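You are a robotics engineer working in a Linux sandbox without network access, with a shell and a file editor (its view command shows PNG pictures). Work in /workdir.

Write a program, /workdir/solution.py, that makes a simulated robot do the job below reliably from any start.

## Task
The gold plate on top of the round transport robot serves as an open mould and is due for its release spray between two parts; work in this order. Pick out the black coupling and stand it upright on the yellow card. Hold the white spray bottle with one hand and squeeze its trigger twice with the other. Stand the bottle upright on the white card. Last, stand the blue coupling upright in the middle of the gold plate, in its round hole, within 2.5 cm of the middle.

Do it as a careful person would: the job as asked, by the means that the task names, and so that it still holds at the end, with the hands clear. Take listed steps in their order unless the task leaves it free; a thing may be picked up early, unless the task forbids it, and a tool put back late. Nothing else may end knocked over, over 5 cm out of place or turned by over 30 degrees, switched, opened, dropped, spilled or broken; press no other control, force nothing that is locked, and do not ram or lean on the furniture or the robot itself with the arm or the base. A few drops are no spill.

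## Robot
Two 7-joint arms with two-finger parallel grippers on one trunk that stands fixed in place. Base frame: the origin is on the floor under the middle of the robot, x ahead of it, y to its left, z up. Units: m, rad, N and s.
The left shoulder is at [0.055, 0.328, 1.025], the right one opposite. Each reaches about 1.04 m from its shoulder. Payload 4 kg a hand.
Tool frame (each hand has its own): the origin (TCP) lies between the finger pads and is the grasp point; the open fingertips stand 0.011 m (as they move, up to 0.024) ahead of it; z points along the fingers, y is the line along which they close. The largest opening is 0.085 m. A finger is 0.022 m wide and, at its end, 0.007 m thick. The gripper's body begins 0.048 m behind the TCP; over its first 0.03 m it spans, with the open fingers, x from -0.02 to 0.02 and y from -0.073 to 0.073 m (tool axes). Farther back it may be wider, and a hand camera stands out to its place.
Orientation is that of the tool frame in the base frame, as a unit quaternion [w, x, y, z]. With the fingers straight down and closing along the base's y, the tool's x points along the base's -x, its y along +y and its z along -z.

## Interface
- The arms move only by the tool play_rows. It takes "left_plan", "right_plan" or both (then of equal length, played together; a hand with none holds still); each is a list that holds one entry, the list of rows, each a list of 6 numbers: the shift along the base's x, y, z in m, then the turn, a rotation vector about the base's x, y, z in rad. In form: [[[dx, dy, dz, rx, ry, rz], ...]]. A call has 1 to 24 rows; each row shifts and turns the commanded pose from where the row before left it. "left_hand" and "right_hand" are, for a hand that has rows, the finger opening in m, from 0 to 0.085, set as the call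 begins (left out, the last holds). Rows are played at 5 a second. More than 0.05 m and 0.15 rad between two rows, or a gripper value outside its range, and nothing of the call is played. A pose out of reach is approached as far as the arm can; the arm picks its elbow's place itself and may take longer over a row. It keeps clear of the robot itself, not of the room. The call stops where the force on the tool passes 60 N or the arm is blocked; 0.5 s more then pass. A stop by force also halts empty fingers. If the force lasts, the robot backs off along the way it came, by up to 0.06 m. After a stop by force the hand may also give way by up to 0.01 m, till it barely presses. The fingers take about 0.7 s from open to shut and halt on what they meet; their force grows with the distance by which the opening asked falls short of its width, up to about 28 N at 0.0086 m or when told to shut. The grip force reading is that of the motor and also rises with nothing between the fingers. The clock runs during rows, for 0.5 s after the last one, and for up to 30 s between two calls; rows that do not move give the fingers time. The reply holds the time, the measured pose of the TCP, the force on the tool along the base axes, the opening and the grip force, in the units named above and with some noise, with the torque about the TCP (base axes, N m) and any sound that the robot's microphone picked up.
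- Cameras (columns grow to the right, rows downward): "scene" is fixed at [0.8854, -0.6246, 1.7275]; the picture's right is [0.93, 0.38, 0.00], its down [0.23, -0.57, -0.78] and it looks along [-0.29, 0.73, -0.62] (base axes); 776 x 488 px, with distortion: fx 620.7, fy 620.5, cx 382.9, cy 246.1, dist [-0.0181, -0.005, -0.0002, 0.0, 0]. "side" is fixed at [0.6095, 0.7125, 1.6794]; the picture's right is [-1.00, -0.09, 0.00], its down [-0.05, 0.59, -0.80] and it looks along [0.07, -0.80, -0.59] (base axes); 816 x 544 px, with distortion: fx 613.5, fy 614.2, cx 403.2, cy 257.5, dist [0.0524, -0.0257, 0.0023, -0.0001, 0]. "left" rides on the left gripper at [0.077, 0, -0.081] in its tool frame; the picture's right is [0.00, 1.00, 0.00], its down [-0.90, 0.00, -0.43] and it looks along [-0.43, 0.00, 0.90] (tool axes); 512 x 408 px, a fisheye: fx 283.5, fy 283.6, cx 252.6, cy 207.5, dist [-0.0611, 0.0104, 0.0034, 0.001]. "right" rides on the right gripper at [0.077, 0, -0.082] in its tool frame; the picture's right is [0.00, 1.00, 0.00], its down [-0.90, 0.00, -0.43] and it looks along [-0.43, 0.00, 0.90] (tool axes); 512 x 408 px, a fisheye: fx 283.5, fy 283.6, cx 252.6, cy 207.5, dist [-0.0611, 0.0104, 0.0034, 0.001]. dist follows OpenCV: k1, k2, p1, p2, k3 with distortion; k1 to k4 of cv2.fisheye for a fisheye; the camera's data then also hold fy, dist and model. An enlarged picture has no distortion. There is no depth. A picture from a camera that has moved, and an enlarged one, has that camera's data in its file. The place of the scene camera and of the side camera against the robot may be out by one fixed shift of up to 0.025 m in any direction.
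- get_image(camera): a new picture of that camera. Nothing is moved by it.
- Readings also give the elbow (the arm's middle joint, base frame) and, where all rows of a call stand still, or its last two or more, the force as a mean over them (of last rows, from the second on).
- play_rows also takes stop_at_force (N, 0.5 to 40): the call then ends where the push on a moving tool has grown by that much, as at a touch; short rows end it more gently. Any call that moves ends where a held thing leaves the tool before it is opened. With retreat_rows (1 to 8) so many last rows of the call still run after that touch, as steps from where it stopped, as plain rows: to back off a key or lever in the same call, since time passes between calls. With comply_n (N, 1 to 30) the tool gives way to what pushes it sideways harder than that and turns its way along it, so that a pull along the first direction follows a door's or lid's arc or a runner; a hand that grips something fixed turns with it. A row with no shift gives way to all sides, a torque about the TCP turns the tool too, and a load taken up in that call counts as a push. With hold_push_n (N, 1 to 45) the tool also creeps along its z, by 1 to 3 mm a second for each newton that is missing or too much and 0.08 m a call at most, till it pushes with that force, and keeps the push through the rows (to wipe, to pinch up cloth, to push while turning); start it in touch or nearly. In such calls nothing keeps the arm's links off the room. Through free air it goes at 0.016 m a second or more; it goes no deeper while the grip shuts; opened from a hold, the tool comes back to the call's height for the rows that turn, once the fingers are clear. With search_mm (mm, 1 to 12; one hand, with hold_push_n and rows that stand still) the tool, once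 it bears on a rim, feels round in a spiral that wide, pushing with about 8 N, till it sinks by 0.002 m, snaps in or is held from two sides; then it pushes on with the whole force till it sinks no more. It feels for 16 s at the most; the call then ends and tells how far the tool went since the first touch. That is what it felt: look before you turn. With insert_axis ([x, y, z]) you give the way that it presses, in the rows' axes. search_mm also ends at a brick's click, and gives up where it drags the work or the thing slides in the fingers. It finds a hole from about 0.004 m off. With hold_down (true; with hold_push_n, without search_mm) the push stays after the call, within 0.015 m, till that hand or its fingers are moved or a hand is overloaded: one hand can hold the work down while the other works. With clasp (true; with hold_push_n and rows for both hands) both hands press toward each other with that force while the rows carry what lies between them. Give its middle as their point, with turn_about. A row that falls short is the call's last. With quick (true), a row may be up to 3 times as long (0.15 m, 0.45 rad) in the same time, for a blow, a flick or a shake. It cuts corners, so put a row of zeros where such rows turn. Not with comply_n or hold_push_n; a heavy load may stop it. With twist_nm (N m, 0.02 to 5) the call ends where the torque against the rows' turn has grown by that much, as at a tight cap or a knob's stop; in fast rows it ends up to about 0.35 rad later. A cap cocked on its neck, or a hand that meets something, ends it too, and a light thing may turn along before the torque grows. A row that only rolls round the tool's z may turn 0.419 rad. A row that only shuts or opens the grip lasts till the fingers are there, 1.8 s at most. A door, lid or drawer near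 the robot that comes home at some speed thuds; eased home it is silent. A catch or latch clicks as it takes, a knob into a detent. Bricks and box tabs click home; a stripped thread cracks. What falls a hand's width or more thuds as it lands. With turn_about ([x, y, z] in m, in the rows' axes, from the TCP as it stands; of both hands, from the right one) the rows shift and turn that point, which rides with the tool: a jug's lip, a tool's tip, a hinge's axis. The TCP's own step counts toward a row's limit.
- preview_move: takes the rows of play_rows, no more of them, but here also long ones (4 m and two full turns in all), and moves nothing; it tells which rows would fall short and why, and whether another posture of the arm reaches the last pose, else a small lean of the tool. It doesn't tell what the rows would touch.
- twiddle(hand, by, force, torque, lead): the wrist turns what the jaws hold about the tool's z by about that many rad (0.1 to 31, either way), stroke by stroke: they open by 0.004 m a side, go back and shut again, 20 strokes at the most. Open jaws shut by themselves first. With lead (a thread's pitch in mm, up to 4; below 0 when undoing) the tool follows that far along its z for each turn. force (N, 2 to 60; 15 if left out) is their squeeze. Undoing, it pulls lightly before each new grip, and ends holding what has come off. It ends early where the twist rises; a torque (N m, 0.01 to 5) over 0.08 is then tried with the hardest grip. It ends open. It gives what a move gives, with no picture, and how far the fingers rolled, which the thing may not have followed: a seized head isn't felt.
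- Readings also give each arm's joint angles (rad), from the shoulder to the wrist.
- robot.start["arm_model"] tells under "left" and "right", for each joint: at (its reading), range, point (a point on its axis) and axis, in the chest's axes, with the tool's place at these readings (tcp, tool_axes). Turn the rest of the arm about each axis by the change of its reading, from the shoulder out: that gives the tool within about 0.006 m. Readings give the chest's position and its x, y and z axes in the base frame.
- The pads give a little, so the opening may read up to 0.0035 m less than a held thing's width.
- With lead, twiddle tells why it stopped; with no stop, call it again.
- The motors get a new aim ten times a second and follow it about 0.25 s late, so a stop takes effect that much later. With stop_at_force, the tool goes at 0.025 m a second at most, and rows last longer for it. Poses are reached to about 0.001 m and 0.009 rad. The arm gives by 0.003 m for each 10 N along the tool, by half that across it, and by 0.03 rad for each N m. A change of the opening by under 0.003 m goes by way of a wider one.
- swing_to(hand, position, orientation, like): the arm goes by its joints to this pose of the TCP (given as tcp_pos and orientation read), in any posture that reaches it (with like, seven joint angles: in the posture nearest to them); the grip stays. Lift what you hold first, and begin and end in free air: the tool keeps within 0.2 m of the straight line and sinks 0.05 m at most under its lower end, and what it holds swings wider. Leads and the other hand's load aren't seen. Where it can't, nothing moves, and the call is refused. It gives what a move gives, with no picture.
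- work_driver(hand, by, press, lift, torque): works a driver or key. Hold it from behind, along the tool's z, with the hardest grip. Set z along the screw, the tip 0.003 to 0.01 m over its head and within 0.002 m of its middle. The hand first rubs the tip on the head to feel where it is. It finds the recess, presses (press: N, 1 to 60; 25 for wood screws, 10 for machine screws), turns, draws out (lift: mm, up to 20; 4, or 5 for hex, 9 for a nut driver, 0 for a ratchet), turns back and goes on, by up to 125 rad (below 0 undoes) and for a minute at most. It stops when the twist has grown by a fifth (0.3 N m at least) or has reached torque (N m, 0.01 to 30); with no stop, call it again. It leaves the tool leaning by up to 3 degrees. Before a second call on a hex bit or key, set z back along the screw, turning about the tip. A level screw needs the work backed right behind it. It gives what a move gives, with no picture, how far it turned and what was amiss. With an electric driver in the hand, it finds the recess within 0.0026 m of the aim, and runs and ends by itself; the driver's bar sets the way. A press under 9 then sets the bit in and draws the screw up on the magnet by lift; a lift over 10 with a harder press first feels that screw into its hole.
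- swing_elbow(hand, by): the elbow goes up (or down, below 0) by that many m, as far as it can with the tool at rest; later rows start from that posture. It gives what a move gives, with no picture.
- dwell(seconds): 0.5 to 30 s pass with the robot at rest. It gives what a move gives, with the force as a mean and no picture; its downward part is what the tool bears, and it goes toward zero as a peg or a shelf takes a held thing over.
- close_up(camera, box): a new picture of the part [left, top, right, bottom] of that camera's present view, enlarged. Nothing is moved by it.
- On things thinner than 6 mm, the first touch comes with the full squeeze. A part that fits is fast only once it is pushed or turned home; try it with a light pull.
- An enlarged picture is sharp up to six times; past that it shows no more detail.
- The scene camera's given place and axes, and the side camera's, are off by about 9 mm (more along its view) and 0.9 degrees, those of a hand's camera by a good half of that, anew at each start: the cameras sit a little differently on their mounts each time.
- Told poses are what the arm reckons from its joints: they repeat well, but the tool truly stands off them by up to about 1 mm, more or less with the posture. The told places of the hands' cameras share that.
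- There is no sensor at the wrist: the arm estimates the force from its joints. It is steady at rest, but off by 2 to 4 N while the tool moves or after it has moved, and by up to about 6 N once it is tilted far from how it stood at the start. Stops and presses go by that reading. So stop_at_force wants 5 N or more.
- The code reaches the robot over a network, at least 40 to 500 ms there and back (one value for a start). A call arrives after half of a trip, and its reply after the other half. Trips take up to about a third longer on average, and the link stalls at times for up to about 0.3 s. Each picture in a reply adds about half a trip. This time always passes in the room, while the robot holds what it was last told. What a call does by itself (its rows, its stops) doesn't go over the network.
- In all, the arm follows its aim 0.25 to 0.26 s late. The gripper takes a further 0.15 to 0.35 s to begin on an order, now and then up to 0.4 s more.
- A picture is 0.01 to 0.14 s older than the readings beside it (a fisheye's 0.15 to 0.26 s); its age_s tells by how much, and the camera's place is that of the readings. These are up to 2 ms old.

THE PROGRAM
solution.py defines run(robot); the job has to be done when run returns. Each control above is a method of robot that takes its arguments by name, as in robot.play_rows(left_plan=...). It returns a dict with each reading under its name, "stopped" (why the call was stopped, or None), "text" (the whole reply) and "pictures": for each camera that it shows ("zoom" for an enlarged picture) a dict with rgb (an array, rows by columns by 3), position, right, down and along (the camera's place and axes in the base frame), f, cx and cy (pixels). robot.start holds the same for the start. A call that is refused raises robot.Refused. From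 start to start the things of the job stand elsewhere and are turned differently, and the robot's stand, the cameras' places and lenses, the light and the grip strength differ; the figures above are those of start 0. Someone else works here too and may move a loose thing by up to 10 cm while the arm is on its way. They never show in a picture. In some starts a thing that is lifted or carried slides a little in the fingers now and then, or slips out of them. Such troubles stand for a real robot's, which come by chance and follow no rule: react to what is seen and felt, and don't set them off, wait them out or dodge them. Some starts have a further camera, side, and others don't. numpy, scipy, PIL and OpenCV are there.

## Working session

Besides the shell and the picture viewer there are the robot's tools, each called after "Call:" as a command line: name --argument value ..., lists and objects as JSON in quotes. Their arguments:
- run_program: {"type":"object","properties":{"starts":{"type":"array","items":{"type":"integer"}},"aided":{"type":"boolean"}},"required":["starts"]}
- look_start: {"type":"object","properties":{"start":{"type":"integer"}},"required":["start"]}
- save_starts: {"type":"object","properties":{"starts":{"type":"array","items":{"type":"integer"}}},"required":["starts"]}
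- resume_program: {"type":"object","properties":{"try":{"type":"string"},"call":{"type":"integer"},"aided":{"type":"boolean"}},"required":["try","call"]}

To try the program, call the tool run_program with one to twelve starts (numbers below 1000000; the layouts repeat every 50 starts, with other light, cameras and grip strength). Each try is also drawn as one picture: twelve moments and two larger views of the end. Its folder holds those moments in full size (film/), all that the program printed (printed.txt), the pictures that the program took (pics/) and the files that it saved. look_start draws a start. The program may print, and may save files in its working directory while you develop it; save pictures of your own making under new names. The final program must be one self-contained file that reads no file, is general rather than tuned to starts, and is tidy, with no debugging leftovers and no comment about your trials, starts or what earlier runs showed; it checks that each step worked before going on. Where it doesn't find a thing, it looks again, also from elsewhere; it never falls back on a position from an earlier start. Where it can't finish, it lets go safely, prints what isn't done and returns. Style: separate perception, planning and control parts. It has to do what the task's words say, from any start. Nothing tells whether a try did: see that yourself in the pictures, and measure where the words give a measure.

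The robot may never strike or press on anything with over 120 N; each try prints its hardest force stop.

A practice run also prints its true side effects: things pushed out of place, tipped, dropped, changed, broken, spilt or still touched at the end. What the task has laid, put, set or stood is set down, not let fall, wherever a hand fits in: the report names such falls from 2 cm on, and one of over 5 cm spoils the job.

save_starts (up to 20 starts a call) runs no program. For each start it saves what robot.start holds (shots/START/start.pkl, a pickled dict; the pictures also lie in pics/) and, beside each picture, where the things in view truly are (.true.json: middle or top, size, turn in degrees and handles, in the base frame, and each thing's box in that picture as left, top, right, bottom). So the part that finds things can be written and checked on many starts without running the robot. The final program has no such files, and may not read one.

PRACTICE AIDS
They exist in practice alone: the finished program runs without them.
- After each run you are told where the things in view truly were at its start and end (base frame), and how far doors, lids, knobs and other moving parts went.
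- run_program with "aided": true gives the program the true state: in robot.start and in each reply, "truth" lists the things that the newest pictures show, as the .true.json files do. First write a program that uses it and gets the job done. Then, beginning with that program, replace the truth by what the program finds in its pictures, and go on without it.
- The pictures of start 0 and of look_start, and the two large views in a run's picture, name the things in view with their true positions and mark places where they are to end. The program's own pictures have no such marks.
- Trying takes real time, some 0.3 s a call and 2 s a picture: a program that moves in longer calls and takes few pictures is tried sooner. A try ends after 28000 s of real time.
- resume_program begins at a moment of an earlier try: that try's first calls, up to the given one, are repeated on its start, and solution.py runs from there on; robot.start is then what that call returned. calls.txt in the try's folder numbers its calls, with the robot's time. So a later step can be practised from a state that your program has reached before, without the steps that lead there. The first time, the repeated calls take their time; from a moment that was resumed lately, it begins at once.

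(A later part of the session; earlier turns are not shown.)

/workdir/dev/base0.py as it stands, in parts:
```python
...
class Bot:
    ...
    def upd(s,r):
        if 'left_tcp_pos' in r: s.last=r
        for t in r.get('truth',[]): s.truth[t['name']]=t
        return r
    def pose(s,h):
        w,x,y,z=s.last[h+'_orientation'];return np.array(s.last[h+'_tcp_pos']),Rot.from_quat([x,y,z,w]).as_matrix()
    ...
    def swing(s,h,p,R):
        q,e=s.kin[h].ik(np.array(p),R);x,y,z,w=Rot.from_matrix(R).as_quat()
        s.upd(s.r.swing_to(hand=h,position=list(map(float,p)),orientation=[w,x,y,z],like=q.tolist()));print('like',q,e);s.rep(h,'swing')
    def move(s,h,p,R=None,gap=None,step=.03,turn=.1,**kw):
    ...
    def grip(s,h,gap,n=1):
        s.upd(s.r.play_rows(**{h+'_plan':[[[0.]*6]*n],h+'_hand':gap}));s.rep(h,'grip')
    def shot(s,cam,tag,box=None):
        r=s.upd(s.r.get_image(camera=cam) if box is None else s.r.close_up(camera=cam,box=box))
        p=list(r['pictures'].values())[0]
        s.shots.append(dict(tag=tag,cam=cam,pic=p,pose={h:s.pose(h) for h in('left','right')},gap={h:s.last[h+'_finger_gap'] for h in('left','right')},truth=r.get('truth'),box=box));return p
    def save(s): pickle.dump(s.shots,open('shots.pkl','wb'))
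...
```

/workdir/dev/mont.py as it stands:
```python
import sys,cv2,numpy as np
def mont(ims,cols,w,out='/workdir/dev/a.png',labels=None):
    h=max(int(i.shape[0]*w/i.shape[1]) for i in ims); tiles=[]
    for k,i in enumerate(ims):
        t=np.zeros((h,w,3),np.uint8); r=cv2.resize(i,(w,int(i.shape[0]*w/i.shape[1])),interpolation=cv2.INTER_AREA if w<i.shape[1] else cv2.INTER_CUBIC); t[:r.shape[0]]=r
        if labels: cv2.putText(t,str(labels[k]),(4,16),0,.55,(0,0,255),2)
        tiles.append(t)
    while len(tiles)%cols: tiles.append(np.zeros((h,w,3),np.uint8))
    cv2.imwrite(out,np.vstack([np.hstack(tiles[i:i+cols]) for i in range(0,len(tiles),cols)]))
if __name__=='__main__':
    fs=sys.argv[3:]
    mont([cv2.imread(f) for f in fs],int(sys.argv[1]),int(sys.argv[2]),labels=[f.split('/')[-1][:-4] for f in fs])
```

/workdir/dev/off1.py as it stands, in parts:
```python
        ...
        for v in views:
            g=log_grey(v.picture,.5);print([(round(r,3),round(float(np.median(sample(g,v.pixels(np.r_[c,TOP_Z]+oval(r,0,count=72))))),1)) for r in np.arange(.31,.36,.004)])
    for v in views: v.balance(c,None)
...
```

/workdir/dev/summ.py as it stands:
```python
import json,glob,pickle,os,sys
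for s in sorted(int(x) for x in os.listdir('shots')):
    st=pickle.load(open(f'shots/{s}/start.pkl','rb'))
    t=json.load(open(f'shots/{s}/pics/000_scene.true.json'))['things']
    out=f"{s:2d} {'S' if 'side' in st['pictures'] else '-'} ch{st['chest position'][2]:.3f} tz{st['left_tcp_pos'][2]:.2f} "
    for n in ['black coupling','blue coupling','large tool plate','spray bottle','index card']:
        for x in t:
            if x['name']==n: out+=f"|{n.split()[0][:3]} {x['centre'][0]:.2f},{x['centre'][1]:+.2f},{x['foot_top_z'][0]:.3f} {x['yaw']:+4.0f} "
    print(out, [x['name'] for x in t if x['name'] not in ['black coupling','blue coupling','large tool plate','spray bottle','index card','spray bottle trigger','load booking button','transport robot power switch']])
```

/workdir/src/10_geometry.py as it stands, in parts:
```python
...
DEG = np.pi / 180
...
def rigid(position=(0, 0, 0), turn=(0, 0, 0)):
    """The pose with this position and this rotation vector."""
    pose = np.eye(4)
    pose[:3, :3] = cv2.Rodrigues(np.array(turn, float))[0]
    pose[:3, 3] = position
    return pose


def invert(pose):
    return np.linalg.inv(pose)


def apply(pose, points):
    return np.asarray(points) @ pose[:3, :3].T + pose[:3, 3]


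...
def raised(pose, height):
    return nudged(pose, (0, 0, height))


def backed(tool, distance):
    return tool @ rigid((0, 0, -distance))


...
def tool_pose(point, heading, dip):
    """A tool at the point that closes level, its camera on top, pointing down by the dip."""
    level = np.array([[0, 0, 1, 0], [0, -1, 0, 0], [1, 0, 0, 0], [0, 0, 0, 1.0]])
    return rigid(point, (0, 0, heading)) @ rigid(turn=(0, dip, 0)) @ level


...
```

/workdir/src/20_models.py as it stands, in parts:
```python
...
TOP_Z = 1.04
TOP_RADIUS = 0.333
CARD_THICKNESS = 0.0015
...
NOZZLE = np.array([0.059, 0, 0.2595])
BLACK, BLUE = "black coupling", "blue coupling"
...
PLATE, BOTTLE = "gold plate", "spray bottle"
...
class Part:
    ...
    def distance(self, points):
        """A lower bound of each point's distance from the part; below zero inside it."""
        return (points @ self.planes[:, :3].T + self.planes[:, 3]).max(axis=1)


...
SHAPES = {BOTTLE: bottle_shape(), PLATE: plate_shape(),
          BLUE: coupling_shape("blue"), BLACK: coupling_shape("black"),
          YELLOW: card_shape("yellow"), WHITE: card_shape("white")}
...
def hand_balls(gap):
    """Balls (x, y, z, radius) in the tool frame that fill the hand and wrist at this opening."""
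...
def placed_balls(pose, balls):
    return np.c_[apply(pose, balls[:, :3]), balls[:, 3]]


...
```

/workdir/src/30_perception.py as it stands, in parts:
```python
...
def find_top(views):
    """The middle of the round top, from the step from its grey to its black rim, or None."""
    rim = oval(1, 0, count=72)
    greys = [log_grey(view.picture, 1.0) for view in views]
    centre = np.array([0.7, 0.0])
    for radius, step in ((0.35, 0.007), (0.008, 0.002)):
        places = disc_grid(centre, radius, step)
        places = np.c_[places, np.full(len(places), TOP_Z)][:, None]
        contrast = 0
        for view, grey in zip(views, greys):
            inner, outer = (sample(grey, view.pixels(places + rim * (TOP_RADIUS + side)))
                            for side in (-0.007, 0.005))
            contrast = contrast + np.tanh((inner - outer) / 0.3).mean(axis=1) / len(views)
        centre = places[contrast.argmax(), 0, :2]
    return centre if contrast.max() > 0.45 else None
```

View /workdir/dev/a.png

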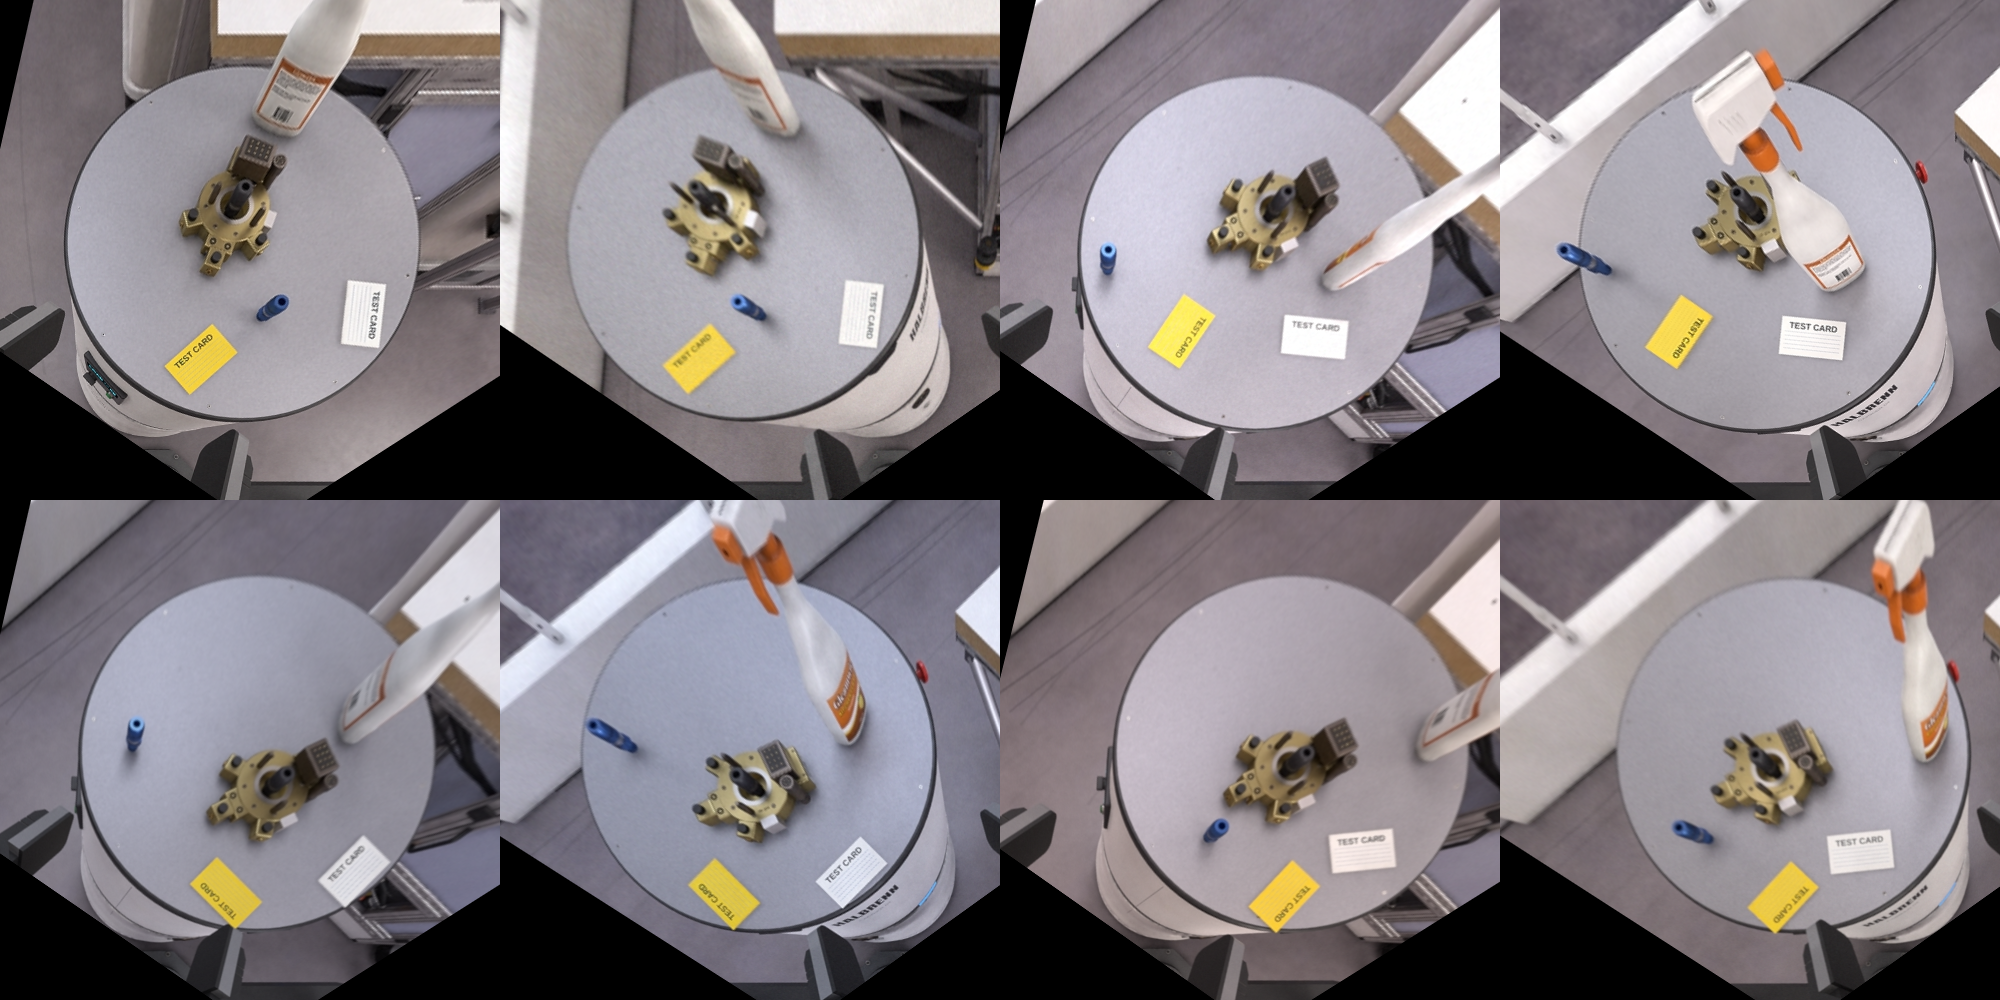

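```bash
cd /workdir && sed -i 's/TOP_RADIUS = 0.333/TOP_RADIUS = 0.35/' src/20_models.py && sed -i 's/for side in (-0.007, 0.005))/for side in (-0.006, 0.003))/; s/for radius, step in ((0.35, 0.007), (0.008, 0.002))/for radius, step in ((0.3, 0.005), (0.008, 0.002))/; s/contrast.max() > 0.45/contrast.max() > 0.3/' src/30_perception.py && sed -i 's/np.arange(.31,.36,.004)/np.arange(.338,.364,.002)/' dev/off1.py && time python dev/off1.py
```

```text
[(np.float64(0.338), 5.2), (np.float64(0.34), 5.2), (np.float64(0.342), 5.2), (np.float64(0.344), 5.2), (np.float64(0.346), 5.2), (np.float64(0.348), 5.2), (np.float64(0.35), 5.1), (np.float64(0.352), 4.8), (np.float64(0.354), 4.5), (np.float64(0.356), 4.5), (np.float64(0.358), 4.4), (np.float64(0.36), 4.6), (np.float64(0.362), 4.7)]
[(np.float64(0.338), 5.2), (np.float64(0.34), 5.2), (np.float64(0.342), 5.2), (np.float64(0.344), 5.2), (np.float64(0.346), 5.2), (np.float64(0.348), 5.2), (np.float64(0.35), 5.1), (np.float64(0.352), 4.8), (np.float64(0.354), 4.6), (np.float64(0.356), 4.6), (np.float64(0.358), 4.7), (np.float64(0.36), 4.8), (np.float64(0.362), 4.8)]
 0 cal1.8s top[0.715, 0.063] 0.4s |spra +3,-1,-0 a0.57 s18 0.6s|gold +1,-1,+0 a0.68 s108 0.9s|blue +0,-1,+0 a0.62 s7 0.1s|blac -2,-1,+0 a0.50 s6 0.1s|yell +1,-1,-1 a0.86 s82 0.3s|whit +1,-1,+0 a0.80 s66 0.3s
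 1 cal1.9s top[0.693, 0.037] 0.4s |spra -0,+2,-4 a0.04 s1 0.7s|gold -0,+1,+0 a0.71 s92 0.9s|blue -2,+2,+0 a0.60 s11 0.1s|blac +0,+1,+0 a0.52 s7 0.1s|yell +1,+2,-1 a0.86 s76 0.3s|whit +1,+2,+0 a0.74 s64 0.3s
10 cal1.9s top[0.692, 0.035] 0.4s |spra +0,-1,-5 a0.50 s19 0.6s|gold -0,-1,+0 a0.72 s104 0.8s|blue +0,+1,+0 a0.59 s8 0.1s|blac -2,-3,+0 a0.43 s4 0.1s|yell -0,-0,-1 a0.89 s91 0.3s|whit +1,-1,+1 a0.78 s76 0.3s
11 cal1.9s top[0.692, -0.035] 0.5s |spra +1,+2,-0 a0.52 s23 0.7s|gold -1,-0,-0 a0.72 s107 0.8s|blue -0,-0,+0 a0.64 s10 0.1s|blac +4,-4,+0 a0.28 s3 0.1s|yell +0,+1,+0 a0.89 s94 0.3s|whit +0,+1,+1 a0.82 s75 0.3s
13 cal1.9s top[0.693, -0.033] 0.5s |spra +3,+3,+0 a0.56 s21 0.6s|gold +1,+1,+0 a0.67 s102 0.8s|blue +1,+2,+0 a0.71 s11 0.1s|blac -1,+3,+0 a0.35 s4 0.1s|yell +1,+1,-0 a0.90 s92 0.3s|whit +2,+1,+1 a0.79 s69 0.2s
 2 cal2.0s top[0.835, -0.035] 0.6s |spra +2,+1,+5 a0.49 s21 0.7s|gold -0,-0,+0 a0.67 s100 0.9s|blue -0,-0,+0 a0.64 s9 0.1s|blac -2,-2,+0 a0.61 s8 0.1s|yell +0,+1,-0 a0.88 s71 0.3s|whit +1,+1,+0 a0.76 s61 0.3s
 3 cal1.9s top[0.73, 0.0] 0.5s |spra +2,-0,+3 a0.59 s15 0.7s|gold +2,-0,+1 a0.67 s99 0.9s|blue +2,-1,+0 a0.75 s12 0.1s|blac +1,-2,+0 a0.48 s6 0.1s|yell +3,+1,-1 a0.88 s77 0.4s|whit +3,-1,-0 a0.80 s67 0.3s
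 4 cal1.6s top[0.695, 0.033] 0.3s |spra +2,+1,+1 a0.48 s14 0.4s|gold +1,-2,-0 a0.63 s97 0.6s|blue +2,-1,+0 a0.61 s11 0.1s|blac -116,-495,+0 a0.51 s6 0.1s|yell +3,-2,-0 a0.86 s68 0.3s|whit +3,-1,-0 a0.80 s67 0.4s
 5 cal2.4s top[0.765, 0.037] 0.5s |spra +3,+1,+0 a0.54 s18 0.4s|gold +2,-1,+2 a0.67 s102 0.8s|blue +2,+1,+0 a0.60 s8 0.1s|blac -1,+1,+0 a0.43 s5 0.1s|yell +1,+1,-0 a0.89 s81 0.3s|whit +3,+1,+0 a0.78 s59 0.3s
 6 cal1.9s top[0.762, 0.035] 0.4s |spra +2,+1,+2 a0.44 s13 0.6s|gold -0,-0,+1 a0.65 s96 0.8s|blue +0,-1,+0 a0.59 s8 0.1s|blac -1,-2,+0 a0.54 s7 0.1s|yell +1,+0,+0 a0.90 s77 0.3s|whit +1,-1,-0 a0.81 s65 0.3s
 7 cal1.9s top[0.728, 0.07] 0.5s |spra +0,-2,-1 a0.36 s12 0.6s|gold +1,+0,+1 a0.61 s97 0.8s|blue +3,+2,+0 a0.48 s7 0.1s|blac -1,-2,+0 a0.37 s5 0.1s|yell +2,+0,-0 a0.81 s59 0.3s|whit +2,+2,-0 a0.80 s65 0.3s
 9 cal2.0s top[0.665, 0.015] 0.5s |spra -1,+1,+5 a0.28 s5 0.5s|gold +0,-2,-0 a0.78 s114 0.9s|blue -0,-1,+0 a0.67 s12 0.1s|blac +329,-173,+0 a0.51 s4 0.1s|yell +0,-0,+1 a0.87 s90 0.3s|whit +1,-0,+0 a0.77 s73 0.3s
real	0m56.601s
user	0m50.318s
sys	0m5.991s
```

```bash
cd /workdir && python dev/summ.py | head -50; ls shots/1/pics shots/2/pics; python dev/mont.py 3 660 shots/0/pics/000_side.png shots/1/pics/000_scene.png shots/2/pics/000_scene.png shots/3/pics/000_scene.png shots/7/pics/000_scene.png shots/9/pics/000_scene.png
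```

```text
 0 S ch1.025 tz1.13 |bla 0.76,+0.10,1.048   +0 |blu 0.57,+0.03,1.040  -88 |lar 0.76,+0.10,1.040  -20 |spr 0.95,-0.00,1.040  +68 |ind 0.48,+0.15,1.040  -48 |ind 0.57,-0.17,1.040 +174  []
 1 S ch1.025 tz1.13 |bla 0.75,+0.02,1.048  -45 |blu 0.66,+0.33,1.040 -171 |lar 0.75,+0.03,1.040  -65 |spr 0.66,-0.14,1.040 +123 |ind 0.54,+0.19,1.040 +146 |ind 0.52,-0.08,1.040  -96  []
 2 S ch1.025 tz1.13 |bla 0.77,+0.07,1.048  -45 |blu 0.70,+0.25,1.040  -45 |lar 0.77,+0.08,1.040  -65 |spr 0.72,-0.16,1.040  -90 |ind 0.57,+0.15,1.040  +45 |ind 0.57,-0.11,1.040  +39  []
 3 S ch1.025 tz1.13 |bla 0.79,+0.13,1.048  -45 |blu 0.55,+0.15,1.040 -178 |lar 0.78,+0.14,1.040  -65 |spr 0.89,-0.08,1.040 +118 |ind 0.51,+0.03,1.040 -135 |ind 0.56,-0.19,1.040  +51  []
 4 S ch1.025 tz1.13 |bla 0.77,+0.18,1.048  -45 |blu 0.65,+0.34,1.040  -66 |lar 0.77,+0.19,1.040  -65 |spr 0.69,-0.26,1.040  +88 |ind 0.57,+0.05,1.040  -67 |ind 0.55,-0.16,1.040  -74  []
 5 S ch1.025 tz1.13 |bla 0.72,+0.07,1.048  -45 |blu 0.74,+0.29,1.040  -29 |lar 0.72,+0.07,1.040  -65 |spr 0.82,-0.20,1.040  -52 |ind 0.48,+0.01,1.040  +46 |ind 0.61,-0.08,1.040  -43  []
 6 S ch1.025 tz1.13 |bla 0.79,+0.13,1.048  -45 |blu 0.67,+0.27,1.040  -21 |lar 0.79,+0.14,1.040  -65 |spr 0.71,-0.20,1.040   +7 |ind 0.51,+0.06,1.040 -102 |ind 0.57,-0.12,1.040 +174  []
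 7 S ch1.025 tz1.13 |bla 0.81,+0.23,1.048  -45 |blu 0.74,+0.40,1.040  -45 |lar 0.81,+0.23,1.040  -65 |spr 0.69,-0.15,1.040 -107 |ind 0.67,+0.12,1.040  -42 |ind 0.57,+0.01,1.040  -32  []
 8 S ch1.025 tz1.13 |bla 0.70,+0.07,1.048  -45 |blu 0.65,+0.29,1.040 +120 |lar 0.70,+0.08,1.040  -65 |spr 0.67,-0.24,1.040  +93 |ind 0.42,+0.12,1.040  +76 |ind 0.57,-0.11,1.040  -93  []
 9 S ch1.025 tz1.13 |bla 0.62,-0.01,1.048   +0 |blu 0.48,+0.21,1.040  +64 |lar 0.61,-0.01,1.040  -20 |spr 0.87,-0.19,1.040 +142 |ind 0.42,-0.10,1.040  +90 |ind 0.49,-0.23,1.040   +0  []
10 S ch1.025 tz1.13 |bla 0.61,+0.02,1.048  -45 |blu 0.71,+0.29,1.040 +106 |lar 0.61,+0.03,1.040  -65 |spr 0.76,-0.15,1.040  -16 |ind 0.41,+0.10,1.040  +45 |ind 0.45,-0.15,1.040  -45  []
11 S ch1.025 tz1.13 |bla 0.65,-0.01,1.048  -45 |blu 0.52,+0.13,1.040  +61 |lar 0.64,-0.00,1.040  -65 |spr 0.72,-0.31,1.040  -25 |ind 0.41,-0.02,1.040 +137 |ind 0.50,-0.17,1.040  -84  []
12 S ch1.025 tz1.13 |bla 0.73,+0.14,1.048  -45 |blu 0.57,+0.24,1.040  +34 |lar 0.73,+0.15,1.040  -65 |spr 0.87,-0.05,1.040 -173 |ind 0.48,+0.07,1.040  +93 |ind 0.53,-0.14,1.040 +114  []
13 S ch1.025 tz1.13 |bla 0.72,+0.06,1.048  -45 |blu 0.59,+0.21,1.040 -121 |lar 0.71,+0.07,1.040  -65 |spr 0.82,-0.12,1.040 -105 |ind 0.41,+0.03,1.040 +144 |ind 0.55,-0.23,1.040  -93  []
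14 S ch1.025 tz1.13 |bla 0.59,+0.05,1.048   +0 |blu 0.48,+0.23,1.040  -86 |lar 0.58,+0.05,1.040  -20 |spr 0.92,-0.06,1.040  -73 |ind 0.39,-0.04,1.040  +90 |ind 0.54,-0.20,1.040 +142  []
15 S ch1.025 tz1.13 |bla 0.73,-0.00,1.048  -45 |blu 0.82,+0.19,1.040 -111 |lar 0.72,+0.01,1.040  -65 |spr 0.72,-0.30,1.040 +156 |ind 0.53,+0.08,1.040  +45 |ind 0.54,-0.11,1.040  -76  []
16 S ch1.025 tz1.13 |bla 0.79,+0.12,1.048  -45 |blu 0.58,+0.12,1.040  +51 |lar 0.79,+0.13,1.040  -65 |spr 0.81,-0.19,1.040  -50 |ind 0.58,+0.26,1.040 +107 |ind 0.48,+0.06,1.040 +140  []
17 S ch1.025 tz1.13 |bla 0.74,+0.15,1.048  -45 |blu 0.68,+0.34,1.040 +106 |lar 0.73,+0.16,1.040  -65 |spr 0.76,-0.24,1.040  -44 |ind 0.47,+0.15,1.040  -48 |ind 0.55,+0.02,1.040 -103  []
18 S ch1.025 tz1.13 |bla 0.71,+0.07,1.048  -45 |blu 0.72,+0.28,1.040  -41 |lar 0.70,+0.07,1.040  -65 |spr 0.78,-0.30,1.040 +156 |ind 0.51,+0.14,1.040  +45 |ind 0.49,-0.09,1.040   -1  []
19 S ch1.025 tz1.13 |bla 0.72,+0.13,1.048  -45 |blu 0.82,+0.27,1.040 -102 |lar 0.71,+0.14,1.040  -65 |spr 0.62,-0.15,1.040 -153 |ind 0.52,+0.21,1.040  +45 |ind 0.47,-0.05,1.040  -71  []
20 S ch1.025 tz1.13 |bla 0.67,+0.10,1.048  -45 |blu 0.60,+0.28,1.040  -45 |lar 0.67,+0.11,1.040  -65 |spr 0.79,-0.29,1.040  +28 |ind 0.47,+0.18,1.040  +45 |ind 0.51,-0.01,1.040  -54  []
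21 S ch1.025 tz1.13 |bla 0.62,+0.01,1.048   +0 |blu 0.49,+0.21,1.040 +153 |lar 0.61,+0.01,1.040  -20 |spr 0.84,-0.15,1.040 -105 |ind 0.42,-0.08,1.040  +90 |ind 0.46,-0.21,1.040 +173  []
22 S ch1.025 tz1.13 |bla 0.76,+0.01,1.048  -45 |blu 0.67,+0.22,1.040  -38 |lar 0.76,+0.02,1.040  -65 |spr 0.76,-0.25,1.040  -74 |ind 0.56,+0.13,1.040 -118 |ind 0.60,-0.20,1.040 -141  []
23 S ch1.025 tz1.13 |bla 0.72,+0.06,1.048  -45 |blu 0.62,+0.30,1.040 -142 |lar 0.71,+0.06,1.040  -65 |spr 0.76,-0.16,1.040 -137 |ind 0.42,+0.02,1.040  +92 |ind 0.58,-0.11,1.040 +164  []
24 S ch1.025 tz1.13 |bla 0.76,+0.01,1.048  -45 |blu 0.73,+0.27,1.040  -77 |lar 0.76,+0.02,1.040  -65 |spr 0.89,-0.12,1.040  +58 |ind 0.54,+0.21,1.040 -178 |ind 0.62,-0.18,1.040  +82  []
25 S ch1.025 tz1.13 |bla 0.67,+0.01,1.048  -45 |blu 0.80,+0.23,1.040  +17 |lar 0.67,+0.02,1.040  -65 |spr 0.75,-0.27,1.040  +27 |ind 0.47,+0.09,1.040  +45 |ind 0.52,-0.16,1.040  -45  []
26 S ch1.025 tz1.13 |bla 0.72,+0.05,1.048  -45 |blu 0.80,+0.26,1.040  -88 |lar 0.72,+0.06,1.040  -65 |spr 0.87,-0.20,1.040 -123 |ind 0.53,+0.12,1.040  +45 |ind 0.68,-0.19,1.040 +130  []
27 S ch1.025 tz1.13 |bla 0.65,+0.13,1.048  -45 |blu 0.72,+0.30,1.040 -110 |lar 0.64,+0.14,1.040  -65 |spr 0.67,-0.20,1.040 -139 |ind 0.43,+0.05,1.040  +48 |ind 0.53,-0.08,1.040  +89  []
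28 S ch1.025 tz1.13 |bla 0.80,+0.21,1.048  -45 |blu 0.69,+0.39,1.040  +51 |lar 0.79,+0.22,1.040  -65 |spr 0.74,-0.23,1.040  +62 |ind 0.60,+0.29,1.040  +45 |ind 0.63,-0.08,1.040  -19  []
29 S ch1.025 tz1.13 |bla 0.72,+0.20,1.048  -45 |blu 0.54,+0.18,1.040 -122 |lar 0.72,+0.21,1.040  -65 |spr 0.67,-0.06,1.040 +116 |ind 0.49,+0.08,1.040  -59 |ind 0.50,-0.06,1.040  -43  []
30 S ch1.025 tz1.13 |bla 0.79,+0.05,1.048  -45 |blu 0.73,+0.36,1.040 -172 |lar 0.79,+0.06,1.040  -65 |spr 0.73,-0.22,1.040  +68 |ind 0.59,+0.18,1.040  -63 |ind 0.50,+0.01,1.040  -30  []
31 S ch1.025 tz1.13 |bla 0.65,+0.06,1.048  -45 |blu 0.60,+0.26,1.040  +67 |lar 0.64,+0.07,1.040  -65 |spr 0.70,-0.23,1.040  -64 |ind 0.45,+0.13,1.040  +45 |ind 0.49,-0.12,1.040  -45  []
32 S ch1.025 tz1.13 |bla 0.67,+0.18,1.048   +0 |blu 0.49,+0.25,1.040   +0 |lar 0.66,+0.18,1.040  -20 |spr 0.91,-0.15,1.040 -168 |ind 0.47,+0.09,1.040  +90 |ind 0.47,-0.07,1.040  -47  []
33 S ch1.025 tz1.13 |bla 0.64,+0.05,1.048  -45 |blu 0.70,+0.32,1.040 -173 |lar 0.64,+0.06,1.040  -65 |spr 0.72,-0.18,1.040 +101 |ind 0.44,+0.13,1.040  +45 |ind 0.48,-0.12,1.040  -45  []
34 S ch1.025 tz1.13 |bla 0.77,+0.00,1.048  -45 |blu 0.70,+0.26,1.040 -162 |lar 0.77,+0.01,1.040  -65 |spr 0.73,-0.24,1.040 +162 |ind 0.47,+0.05,1.040 -149 |ind 0.51,-0.07,1.040  +31  []
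35 S ch1.025 tz1.13 |bla 0.76,+0.01,1.048  -45 |blu 0.69,+0.23,1.040 -114 |lar 0.76,+0.02,1.040  -65 |spr 0.67,-0.25,1.040 +139 |ind 0.56,+0.13,1.040 -133 |ind 0.50,-0.10,1.040 +158  []
36 S ch1.025 tz1.13 |bla 0.71,+0.06,1.048  -45 |blu 0.68,+0.32,1.040 -136 |lar 0.70,+0.07,1.040  -65 |spr 0.71,-0.19,1.040  +40 |ind 0.52,+0.21,1.040 +162 |ind 0.51,-0.06,1.040  -71  []
37 S ch1.025 tz1.13 |bla 0.66,+0.07,1.048  -45 |blu 0.70,+0.32,1.040 -163 |lar 0.66,+0.08,1.040  -65 |spr 0.69,-0.18,1.040 -157 |ind 0.46,+0.15,1.040  +45 |ind 0.47,-0.03,1.040  -17  []
38 S ch1.025 tz1.13 |bla 0.80,+0.14,1.048  -45 |blu 0.70,+0.32,1.040 +154 |lar 0.79,+0.14,1.040  -65 |spr 0.80,-0.19,1.040 +173 |ind 0.53,+0.11,1.040  +62 |ind 0.60,-0.07,1.040  +48  []
39 S ch1.025 tz1.13 |bla 0.76,+0.10,1.048  -45 |blu 0.64,+0.24,1.040 +108 |lar 0.76,+0.11,1.040  -65 |spr 0.80,-0.17,1.040 -179 |ind 0.43,+0.04,1.040 +132 |ind 0.62,-0.11,1.040 +137  []
shots/1/pics:
000_left.json
000_left.png
000_left.true.json
000_right.json
000_right.png
000_right.true.json
000_scene.json
000_scene.png
000_scene.true.json
000_side.json
000_side.png
000_side.true.json

shots/2/pics:
000_left.json
000_left.png
000_left.true.json
000_right.json
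000_right.png
000_right.true.json
000_scene.json
000_scene.png
000_scene.true.json
000_side.json
000_side.png
000_side.true.json
```

View /workdir/dev/a.png

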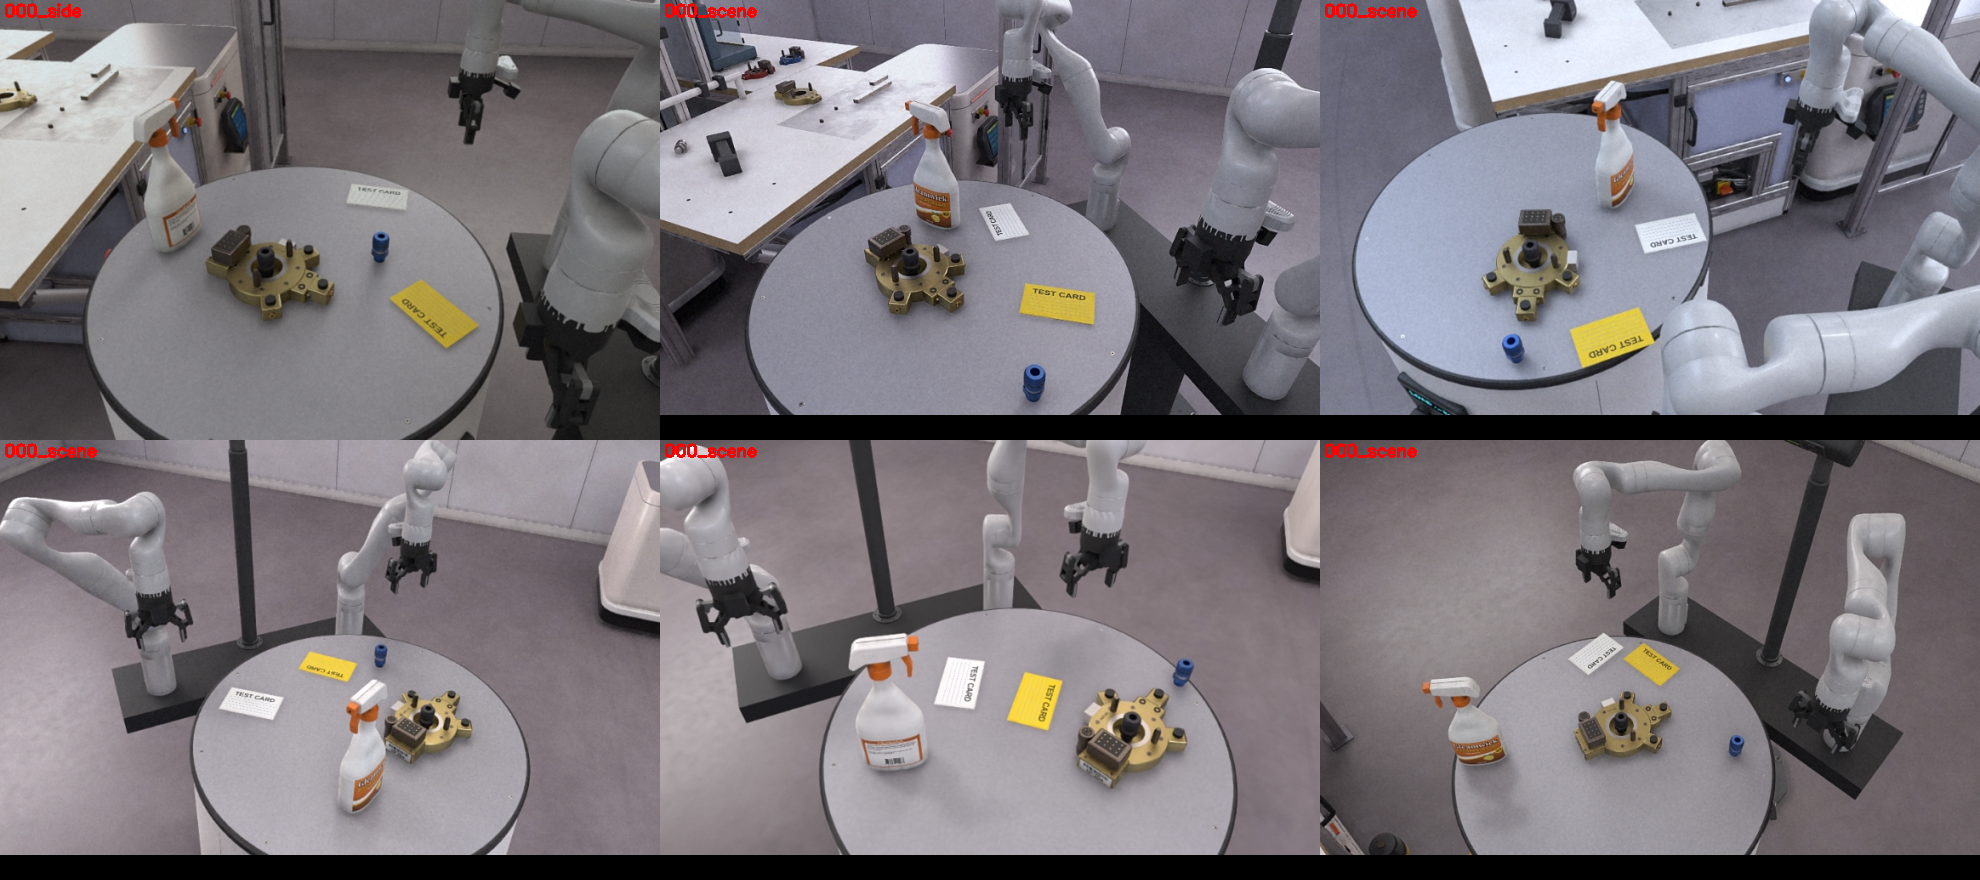

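```bash
cd /workdir && cat > dev/exp1.py <<'E'
def truth_pose(t):
    y=t['yaw']*DEG;p=rigid([*t['centre'][:2],t['foot_top_z'][0]],(0,0,y))
    if t['name']=='spray bottle': return p@rigid((.003,0,0),(0,0,np.pi))
    if t['name']=='large tool plate': return p@rigid((.0096,0,0))
    return p
def run(robot):
    b=Bot(robot)
    def T(h): p,R=b.pose(h);M=np.eye(4);M[:3,3]=p;M[:3,:3]=R;return M
    def mv(h,M,**k):
        b.move(h,M[:3,3],M[:3,:3],**k)
        print('   elbow',b.last[h+'_elbow'],[l for l in b.last['text'].split('\n') if 'sound' in l or 'hear' in l])
    def see(tag,*names):
        r=robot.get_image(camera='scene');b.upd(r)
        for t in r['truth']:
            if any(n in t['name'] for n in names): print('  TRUTH',tag,{k:v for k,v in t.items() if k in('name','centre','yaw','tilt','foot_top_z','now','handles','pivot')})
        return r['truth']
    hub={h:tool_pose((.35,s*.34,1.43),-s*35*DEG,35*DEG) for h,s in(('left',1),('right',-1))}
    for h in hub: b.swing(h,hub[h][:3,3],hub[h][:3,:3])
    TR=see('0')
    g=lambda n,i=0:truth_pose([t for t in TR if t['name']==n][i])
    bottle,plate,black,blue,yellow,white=g('spray bottle'),g('large tool plate'),g(BLACK),g(BLUE),g('index card'),g('index card',1)
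    def clear(M,gap):
        B=placed_balls(M,hand_balls(gap));return min((p.distance(apply(invert(plate),B[:,:3]))-B[:,3]).min() for p in SHAPES[PLATE].parts)
    sc=[(round(clear(tool_pose(black[:3,3]+(0,0,.049),a*DEG,50*DEG),.048),4),a) for a in range(-90,31,5)];print(sc)
    a=max(sc)[1]*DEG
    G=tool_pose(black[:3,3]+(0,0,.049),a,50*DEG)
    mv('left',raised(G,.08),gap=.048);mv('left',G,step=.01);b.grip('left',0.);b.shot('left','hold',[106,110,406,408])
    mv('left',raised(G,.09),step=.02);see('lift','black');b.shot('left','hold',[106,110,406,408])
    P=tool_pose(yellow[:3,3]+(0,0,.0505),a,50*DEG)
    mv('left',raised(P,.1));mv('left',raised(P,.01),step=.02);see('over','black');mv('left',raised(P,-.004),step=.003,stop_at_force=6);see('down','black')
    b.grip('left',.06);see('open','black');mv('left',raised(P,.1));mv('left',hub['left'],gap=.085)
    grasp=tool_pose((-.015,0,.078),0,8*DEG);G=bottle@grasp
    mv('right',raised(backed(G,.1),.05));mv('right',backed(G,.08));mv('right',G,step=.02);b.shot('right','pre');b.grip('right',0.);see('shut','bottle')
    print(robot.dwell(seconds=.5)['right_force'])
    mv('right',raised(G,.06),step=.015);r=robot.dwell(seconds=.5);print(r['right_force'],r['right_ft_torque']);see('lift','bottle');b.shot('right','held')
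    head=60*DEG;tilt=45*DEG
    O=rigid(turn=(0,0,head))@rigid(turn=(0,tilt,0));O[:3,3]=plate[:3,3]+(0,0,.028)-O[:3,0]*.24-O[:3,:3]@NOZZLE;print('spray',O[:3,3])
    mv('right',O@grasp);see('spray','bottle');b.shot('right','held')
    pinch=rigid((.015,0,.206))@np.array([[0,-1,0,0],[0,0,-1,0],[1,0,0,0],[0,0,0,1.]])
    print(np.linalg.det(pinch))
    K=O@pinch
    mv('left',backed(K,.15));b.shot('left','side');see('near','bottle')
    mv('left',K,step=.015,stop_at_force=10);b.shot('left','at');b.shot('scene','at')
    for i in range(2):
        for gap,dx in((.062,0),(.055,-.003),(.05,-.0055),(.045,-.008),(.0,-.008),(.062,0),(.075,0)):
            mv('left',O@rigid((dx,0,0))@pinch,gap=gap);b.grip('left',gap);see('gap %.3f'%gap,'bottle');print(b.last['text'][-200:] if gap==0 else '')
            if gap==0 and i==0: b.shot('left','shut');b.shot('scene','shut')
    mv('left',backed(K,.15),gap=.085,step=.02);mv('left',hub['left'])
    W=white.copy();W[:3,:3]=rigid(turn=(0,0,30*DEG))[:3,:3];W[2,3]=1.0415;P=W@grasp
    mv('right',raised(P,.08));mv('right',raised(P,.012),step=.02);see('over','bottle');mv('right',raised(P,-.006),step=.003,stop_at_force=6);see('down','bottle')
    b.grip('right',.085);see('open','bottle');mv('right',backed(P,.09),step=.02);mv('right',raised(backed(P,.12),.15));mv('right',hub['right'])
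    G=tool_pose(blue[:3,3]+(0,0,.049),-10*DEG,50*DEG)
    mv('left',raised(G,.08),gap=.06);mv('left',G,step=.01);b.grip('left',0.);mv('left',raised(G,.1),step=.02)
    P=tool_pose(black[:3,3]+(0,0,.049),a,50*DEG)
    mv('left',raised(P,.1));mv('left',raised(P,.01),step=.02);see('over','blue');mv('left',raised(P,-.004),step=.003,stop_at_force=6);see('down','blue')
    b.grip('left',.048);mv('left',raised(P,.1));mv('left',hub['left']);b.save()
E
cat src/10_geometry.py src/20_models.py dev/base0.py dev/exp1.py > solution.py
```

```text
(no output)
```

Call:
run_program --starts '[23]' --aided true

```text
start 23: the program ran to its end; ended at 144 s after 107 calls; force stops 0; side effects: spray tipped; picture: runs/007_start23/film.png
truly, at the start (base frame, m): black coupling middle [0.718, 0.056, 1.075], turned -45.0 degrees; index card middle [0.418, 0.016, 1.041], turned 92.0 degrees; spray bottle middle [0.755, -0.156, 1.175], turned -137.0 degrees; spray bottle trigger middle [0.782, -0.131, 1.265], turned to -0.0 degrees (shut 0.0, open 20.0); index card middle [0.584, -0.112, 1.041], turned 164.0 degrees; blue coupling middle [0.617, 0.3, 1.067], turned -142.0 degrees; large tool plate middle [0.714, 0.064, 1.07], turned -65.0 degrees; load booking button middle [0.681, 0.417, 0.835], slid to -0.0 (shut 0.0, open 0.004)
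truly, at the end (base frame, m): black coupling middle [0.419, 0.016, 1.07], turned -45.0 degrees; index card middle [0.418, 0.016, 1.041], turned 92.0 degrees; spray bottle middle [0.714, -0.079, 1.094], turned 121.0 degrees; spray bottle trigger middle [0.798, -0.046, 1.059], turned to -0.0 degrees (shut 0.0, open 20.0); index card middle [0.584, -0.112, 1.041], turned 164.0 degrees; blue coupling middle [0.543, 0.276, 1.067], turned -137.0 degrees; large tool plate middle [0.714, 0.065, 1.07], turned -65.0 degrees
truly, parts that move: spray bottle trigger turns from 0 (shut) to 20 (open) degrees: -0 at the start, -0 to -0 on the way, -0 at the end; load booking button slides from 0 (shut) to 4 (open) mm: -0 at the start, -0 to -0 on the way, -0 at the end; transport robot stop button slides from 0 (shut) to 8 (open) mm: 0 at the start, 0 to 0 on the way, 0 at the end; transport robot power switch turns from 0 (shut) to 90 (open) degrees: 90 at the start, 90 to 90 on the way, 90 at the end
]
move err 0.0008 0.006 right t 120.3 stop None [0.3496, -0.3402, 1.4293] F [-1.9, -2.0, 0.4] T [0.13, -0.18, -0.24] gap 0.0853 0.2 q [-0.024, -0.314, 0.539, 1.223, -0.709, 1.693, 0.904]
   elbow [-0.067, -0.333, 1.426] []
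move err 0.0015 0.001 left t 123.9 stop None [0.6176, 0.301, 1.1681] F [-0.5, 0.7, 0.3] T [0.03, 0.07, 0.0] gap 0.06 0.0 q [1.009, 0.216, 1.281, 1.597, -0.586, 0.876, 0.611]
   elbow [0.1198, 0.254, 1.4339] []
move err 0.0009 0.002 left t 126.8 stop None [0.6163, 0.2999, 1.0896] F [0.0, -0.3, 1.7] T [0.17, 0.24, 0.13] gap 0.06 0.0 q [0.89, 0.251, 1.134, 1.806, -0.752, 0.665, 0.801]
   elbow [0.1361, 0.2499, 1.431] []
grip left t 128.3 stop None [0.6163, 0.2999, 1.0896] F [0.1, -0.2, 1.4] T [0.13, 0.25, 0.09] gap 0.0 21.3 q [0.89, 0.251, 1.134, 1.806, -0.752, 0.665, 0.801]
move err 0.0013 0.002 left t 129.9 stop None [0.616, 0.3005, 1.1896] F [-0.5, 0.3, -0.5] T [0.09, -0.02, -0.11] gap 0.0 20.9 q [1.014, 0.197, 1.278, 1.541, -0.538, 0.925, 0.559]
   elbow [0.115, 0.2599, 1.436] []
move err 0.0017 0.008 left t 132.3 stop None [0.7191, 0.0564, 1.1957] F [-1.8, -0.4, -1.2] T [0.18, -0.19, 0.02] gap 0.0 20.8 q [0.988, 0.737, 1.265, 0.852, -0.66, 1.225, -0.122]
   elbow [0.226, 0.0959, 1.3321] []
move err 0.0011 0.003 left t 134.0 stop None [0.7173, 0.0554, 1.1076] F [-1.0, -1.1, -0.1] T [0.36, 0.01, 0.04] gap 0.0 21.0 q [1.096, 0.771, 1.255, 1.166, -0.71, 0.955, -0.031]
   elbow [0.205, 0.07, 1.3221] []
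  TRUTH over {'name': 'blue coupling', 'centre': [0.543, 0.276, 1.067], 'yaw': -137.0, 'tilt': 0, 'foot_top_z': [1.04, 1.095]}
move err 0.0007 0.005 left t 135.6 stop None [0.7177, 0.0554, 1.0929] F [-0.8, -1.3, 1.1] T [0.26, 0.18, 0.27] gap 0.0 21.1 q [1.101, 0.778, 1.241, 1.203, -0.717, 0.915, -0.019]
   elbow [0.2039, 0.0671, 1.32] []
  TRUTH down {'name': 'blue coupling', 'centre': [0.543, 0.276, 1.067], 'yaw': -137.0, 'tilt': 0, 'foot_top_z': [1.04, 1.095]}
grip left t 137.2 stop None [0.7177, 0.0557, 1.0933] F [-0.6, -1.7, 0.5] T [0.3, 0.12, 0.22] gap 0.048 0.1 q [1.101, 0.778, 1.241, 1.203, -0.717, 0.916, -0.019]
move err 0.0007 0.005 left t 138.6 stop None [0.7183, 0.0565, 1.1973] F [0.9, -2.2, -1.3] T [0.4, 0.05, 0.37] gap 0.048 0.1 q [0.988, 0.726, 1.244, 0.859, -0.641, 1.215, -0.124]
   elbow [0.2238, 0.0989, 1.336] []
move err 0.0019 0.006 left t 143.8 stop None [0.3489, 0.3409, 1.4287] F [2.0, 0.3, -0.4] T [0.23, 0.09, -0.08] gap 0.048 0.1 q [1.115, -0.648, 0.494, 1.229, 0.248, 1.501, 0.164]
   elbow [-0.0451, 0.5588, 1.3619] []
```

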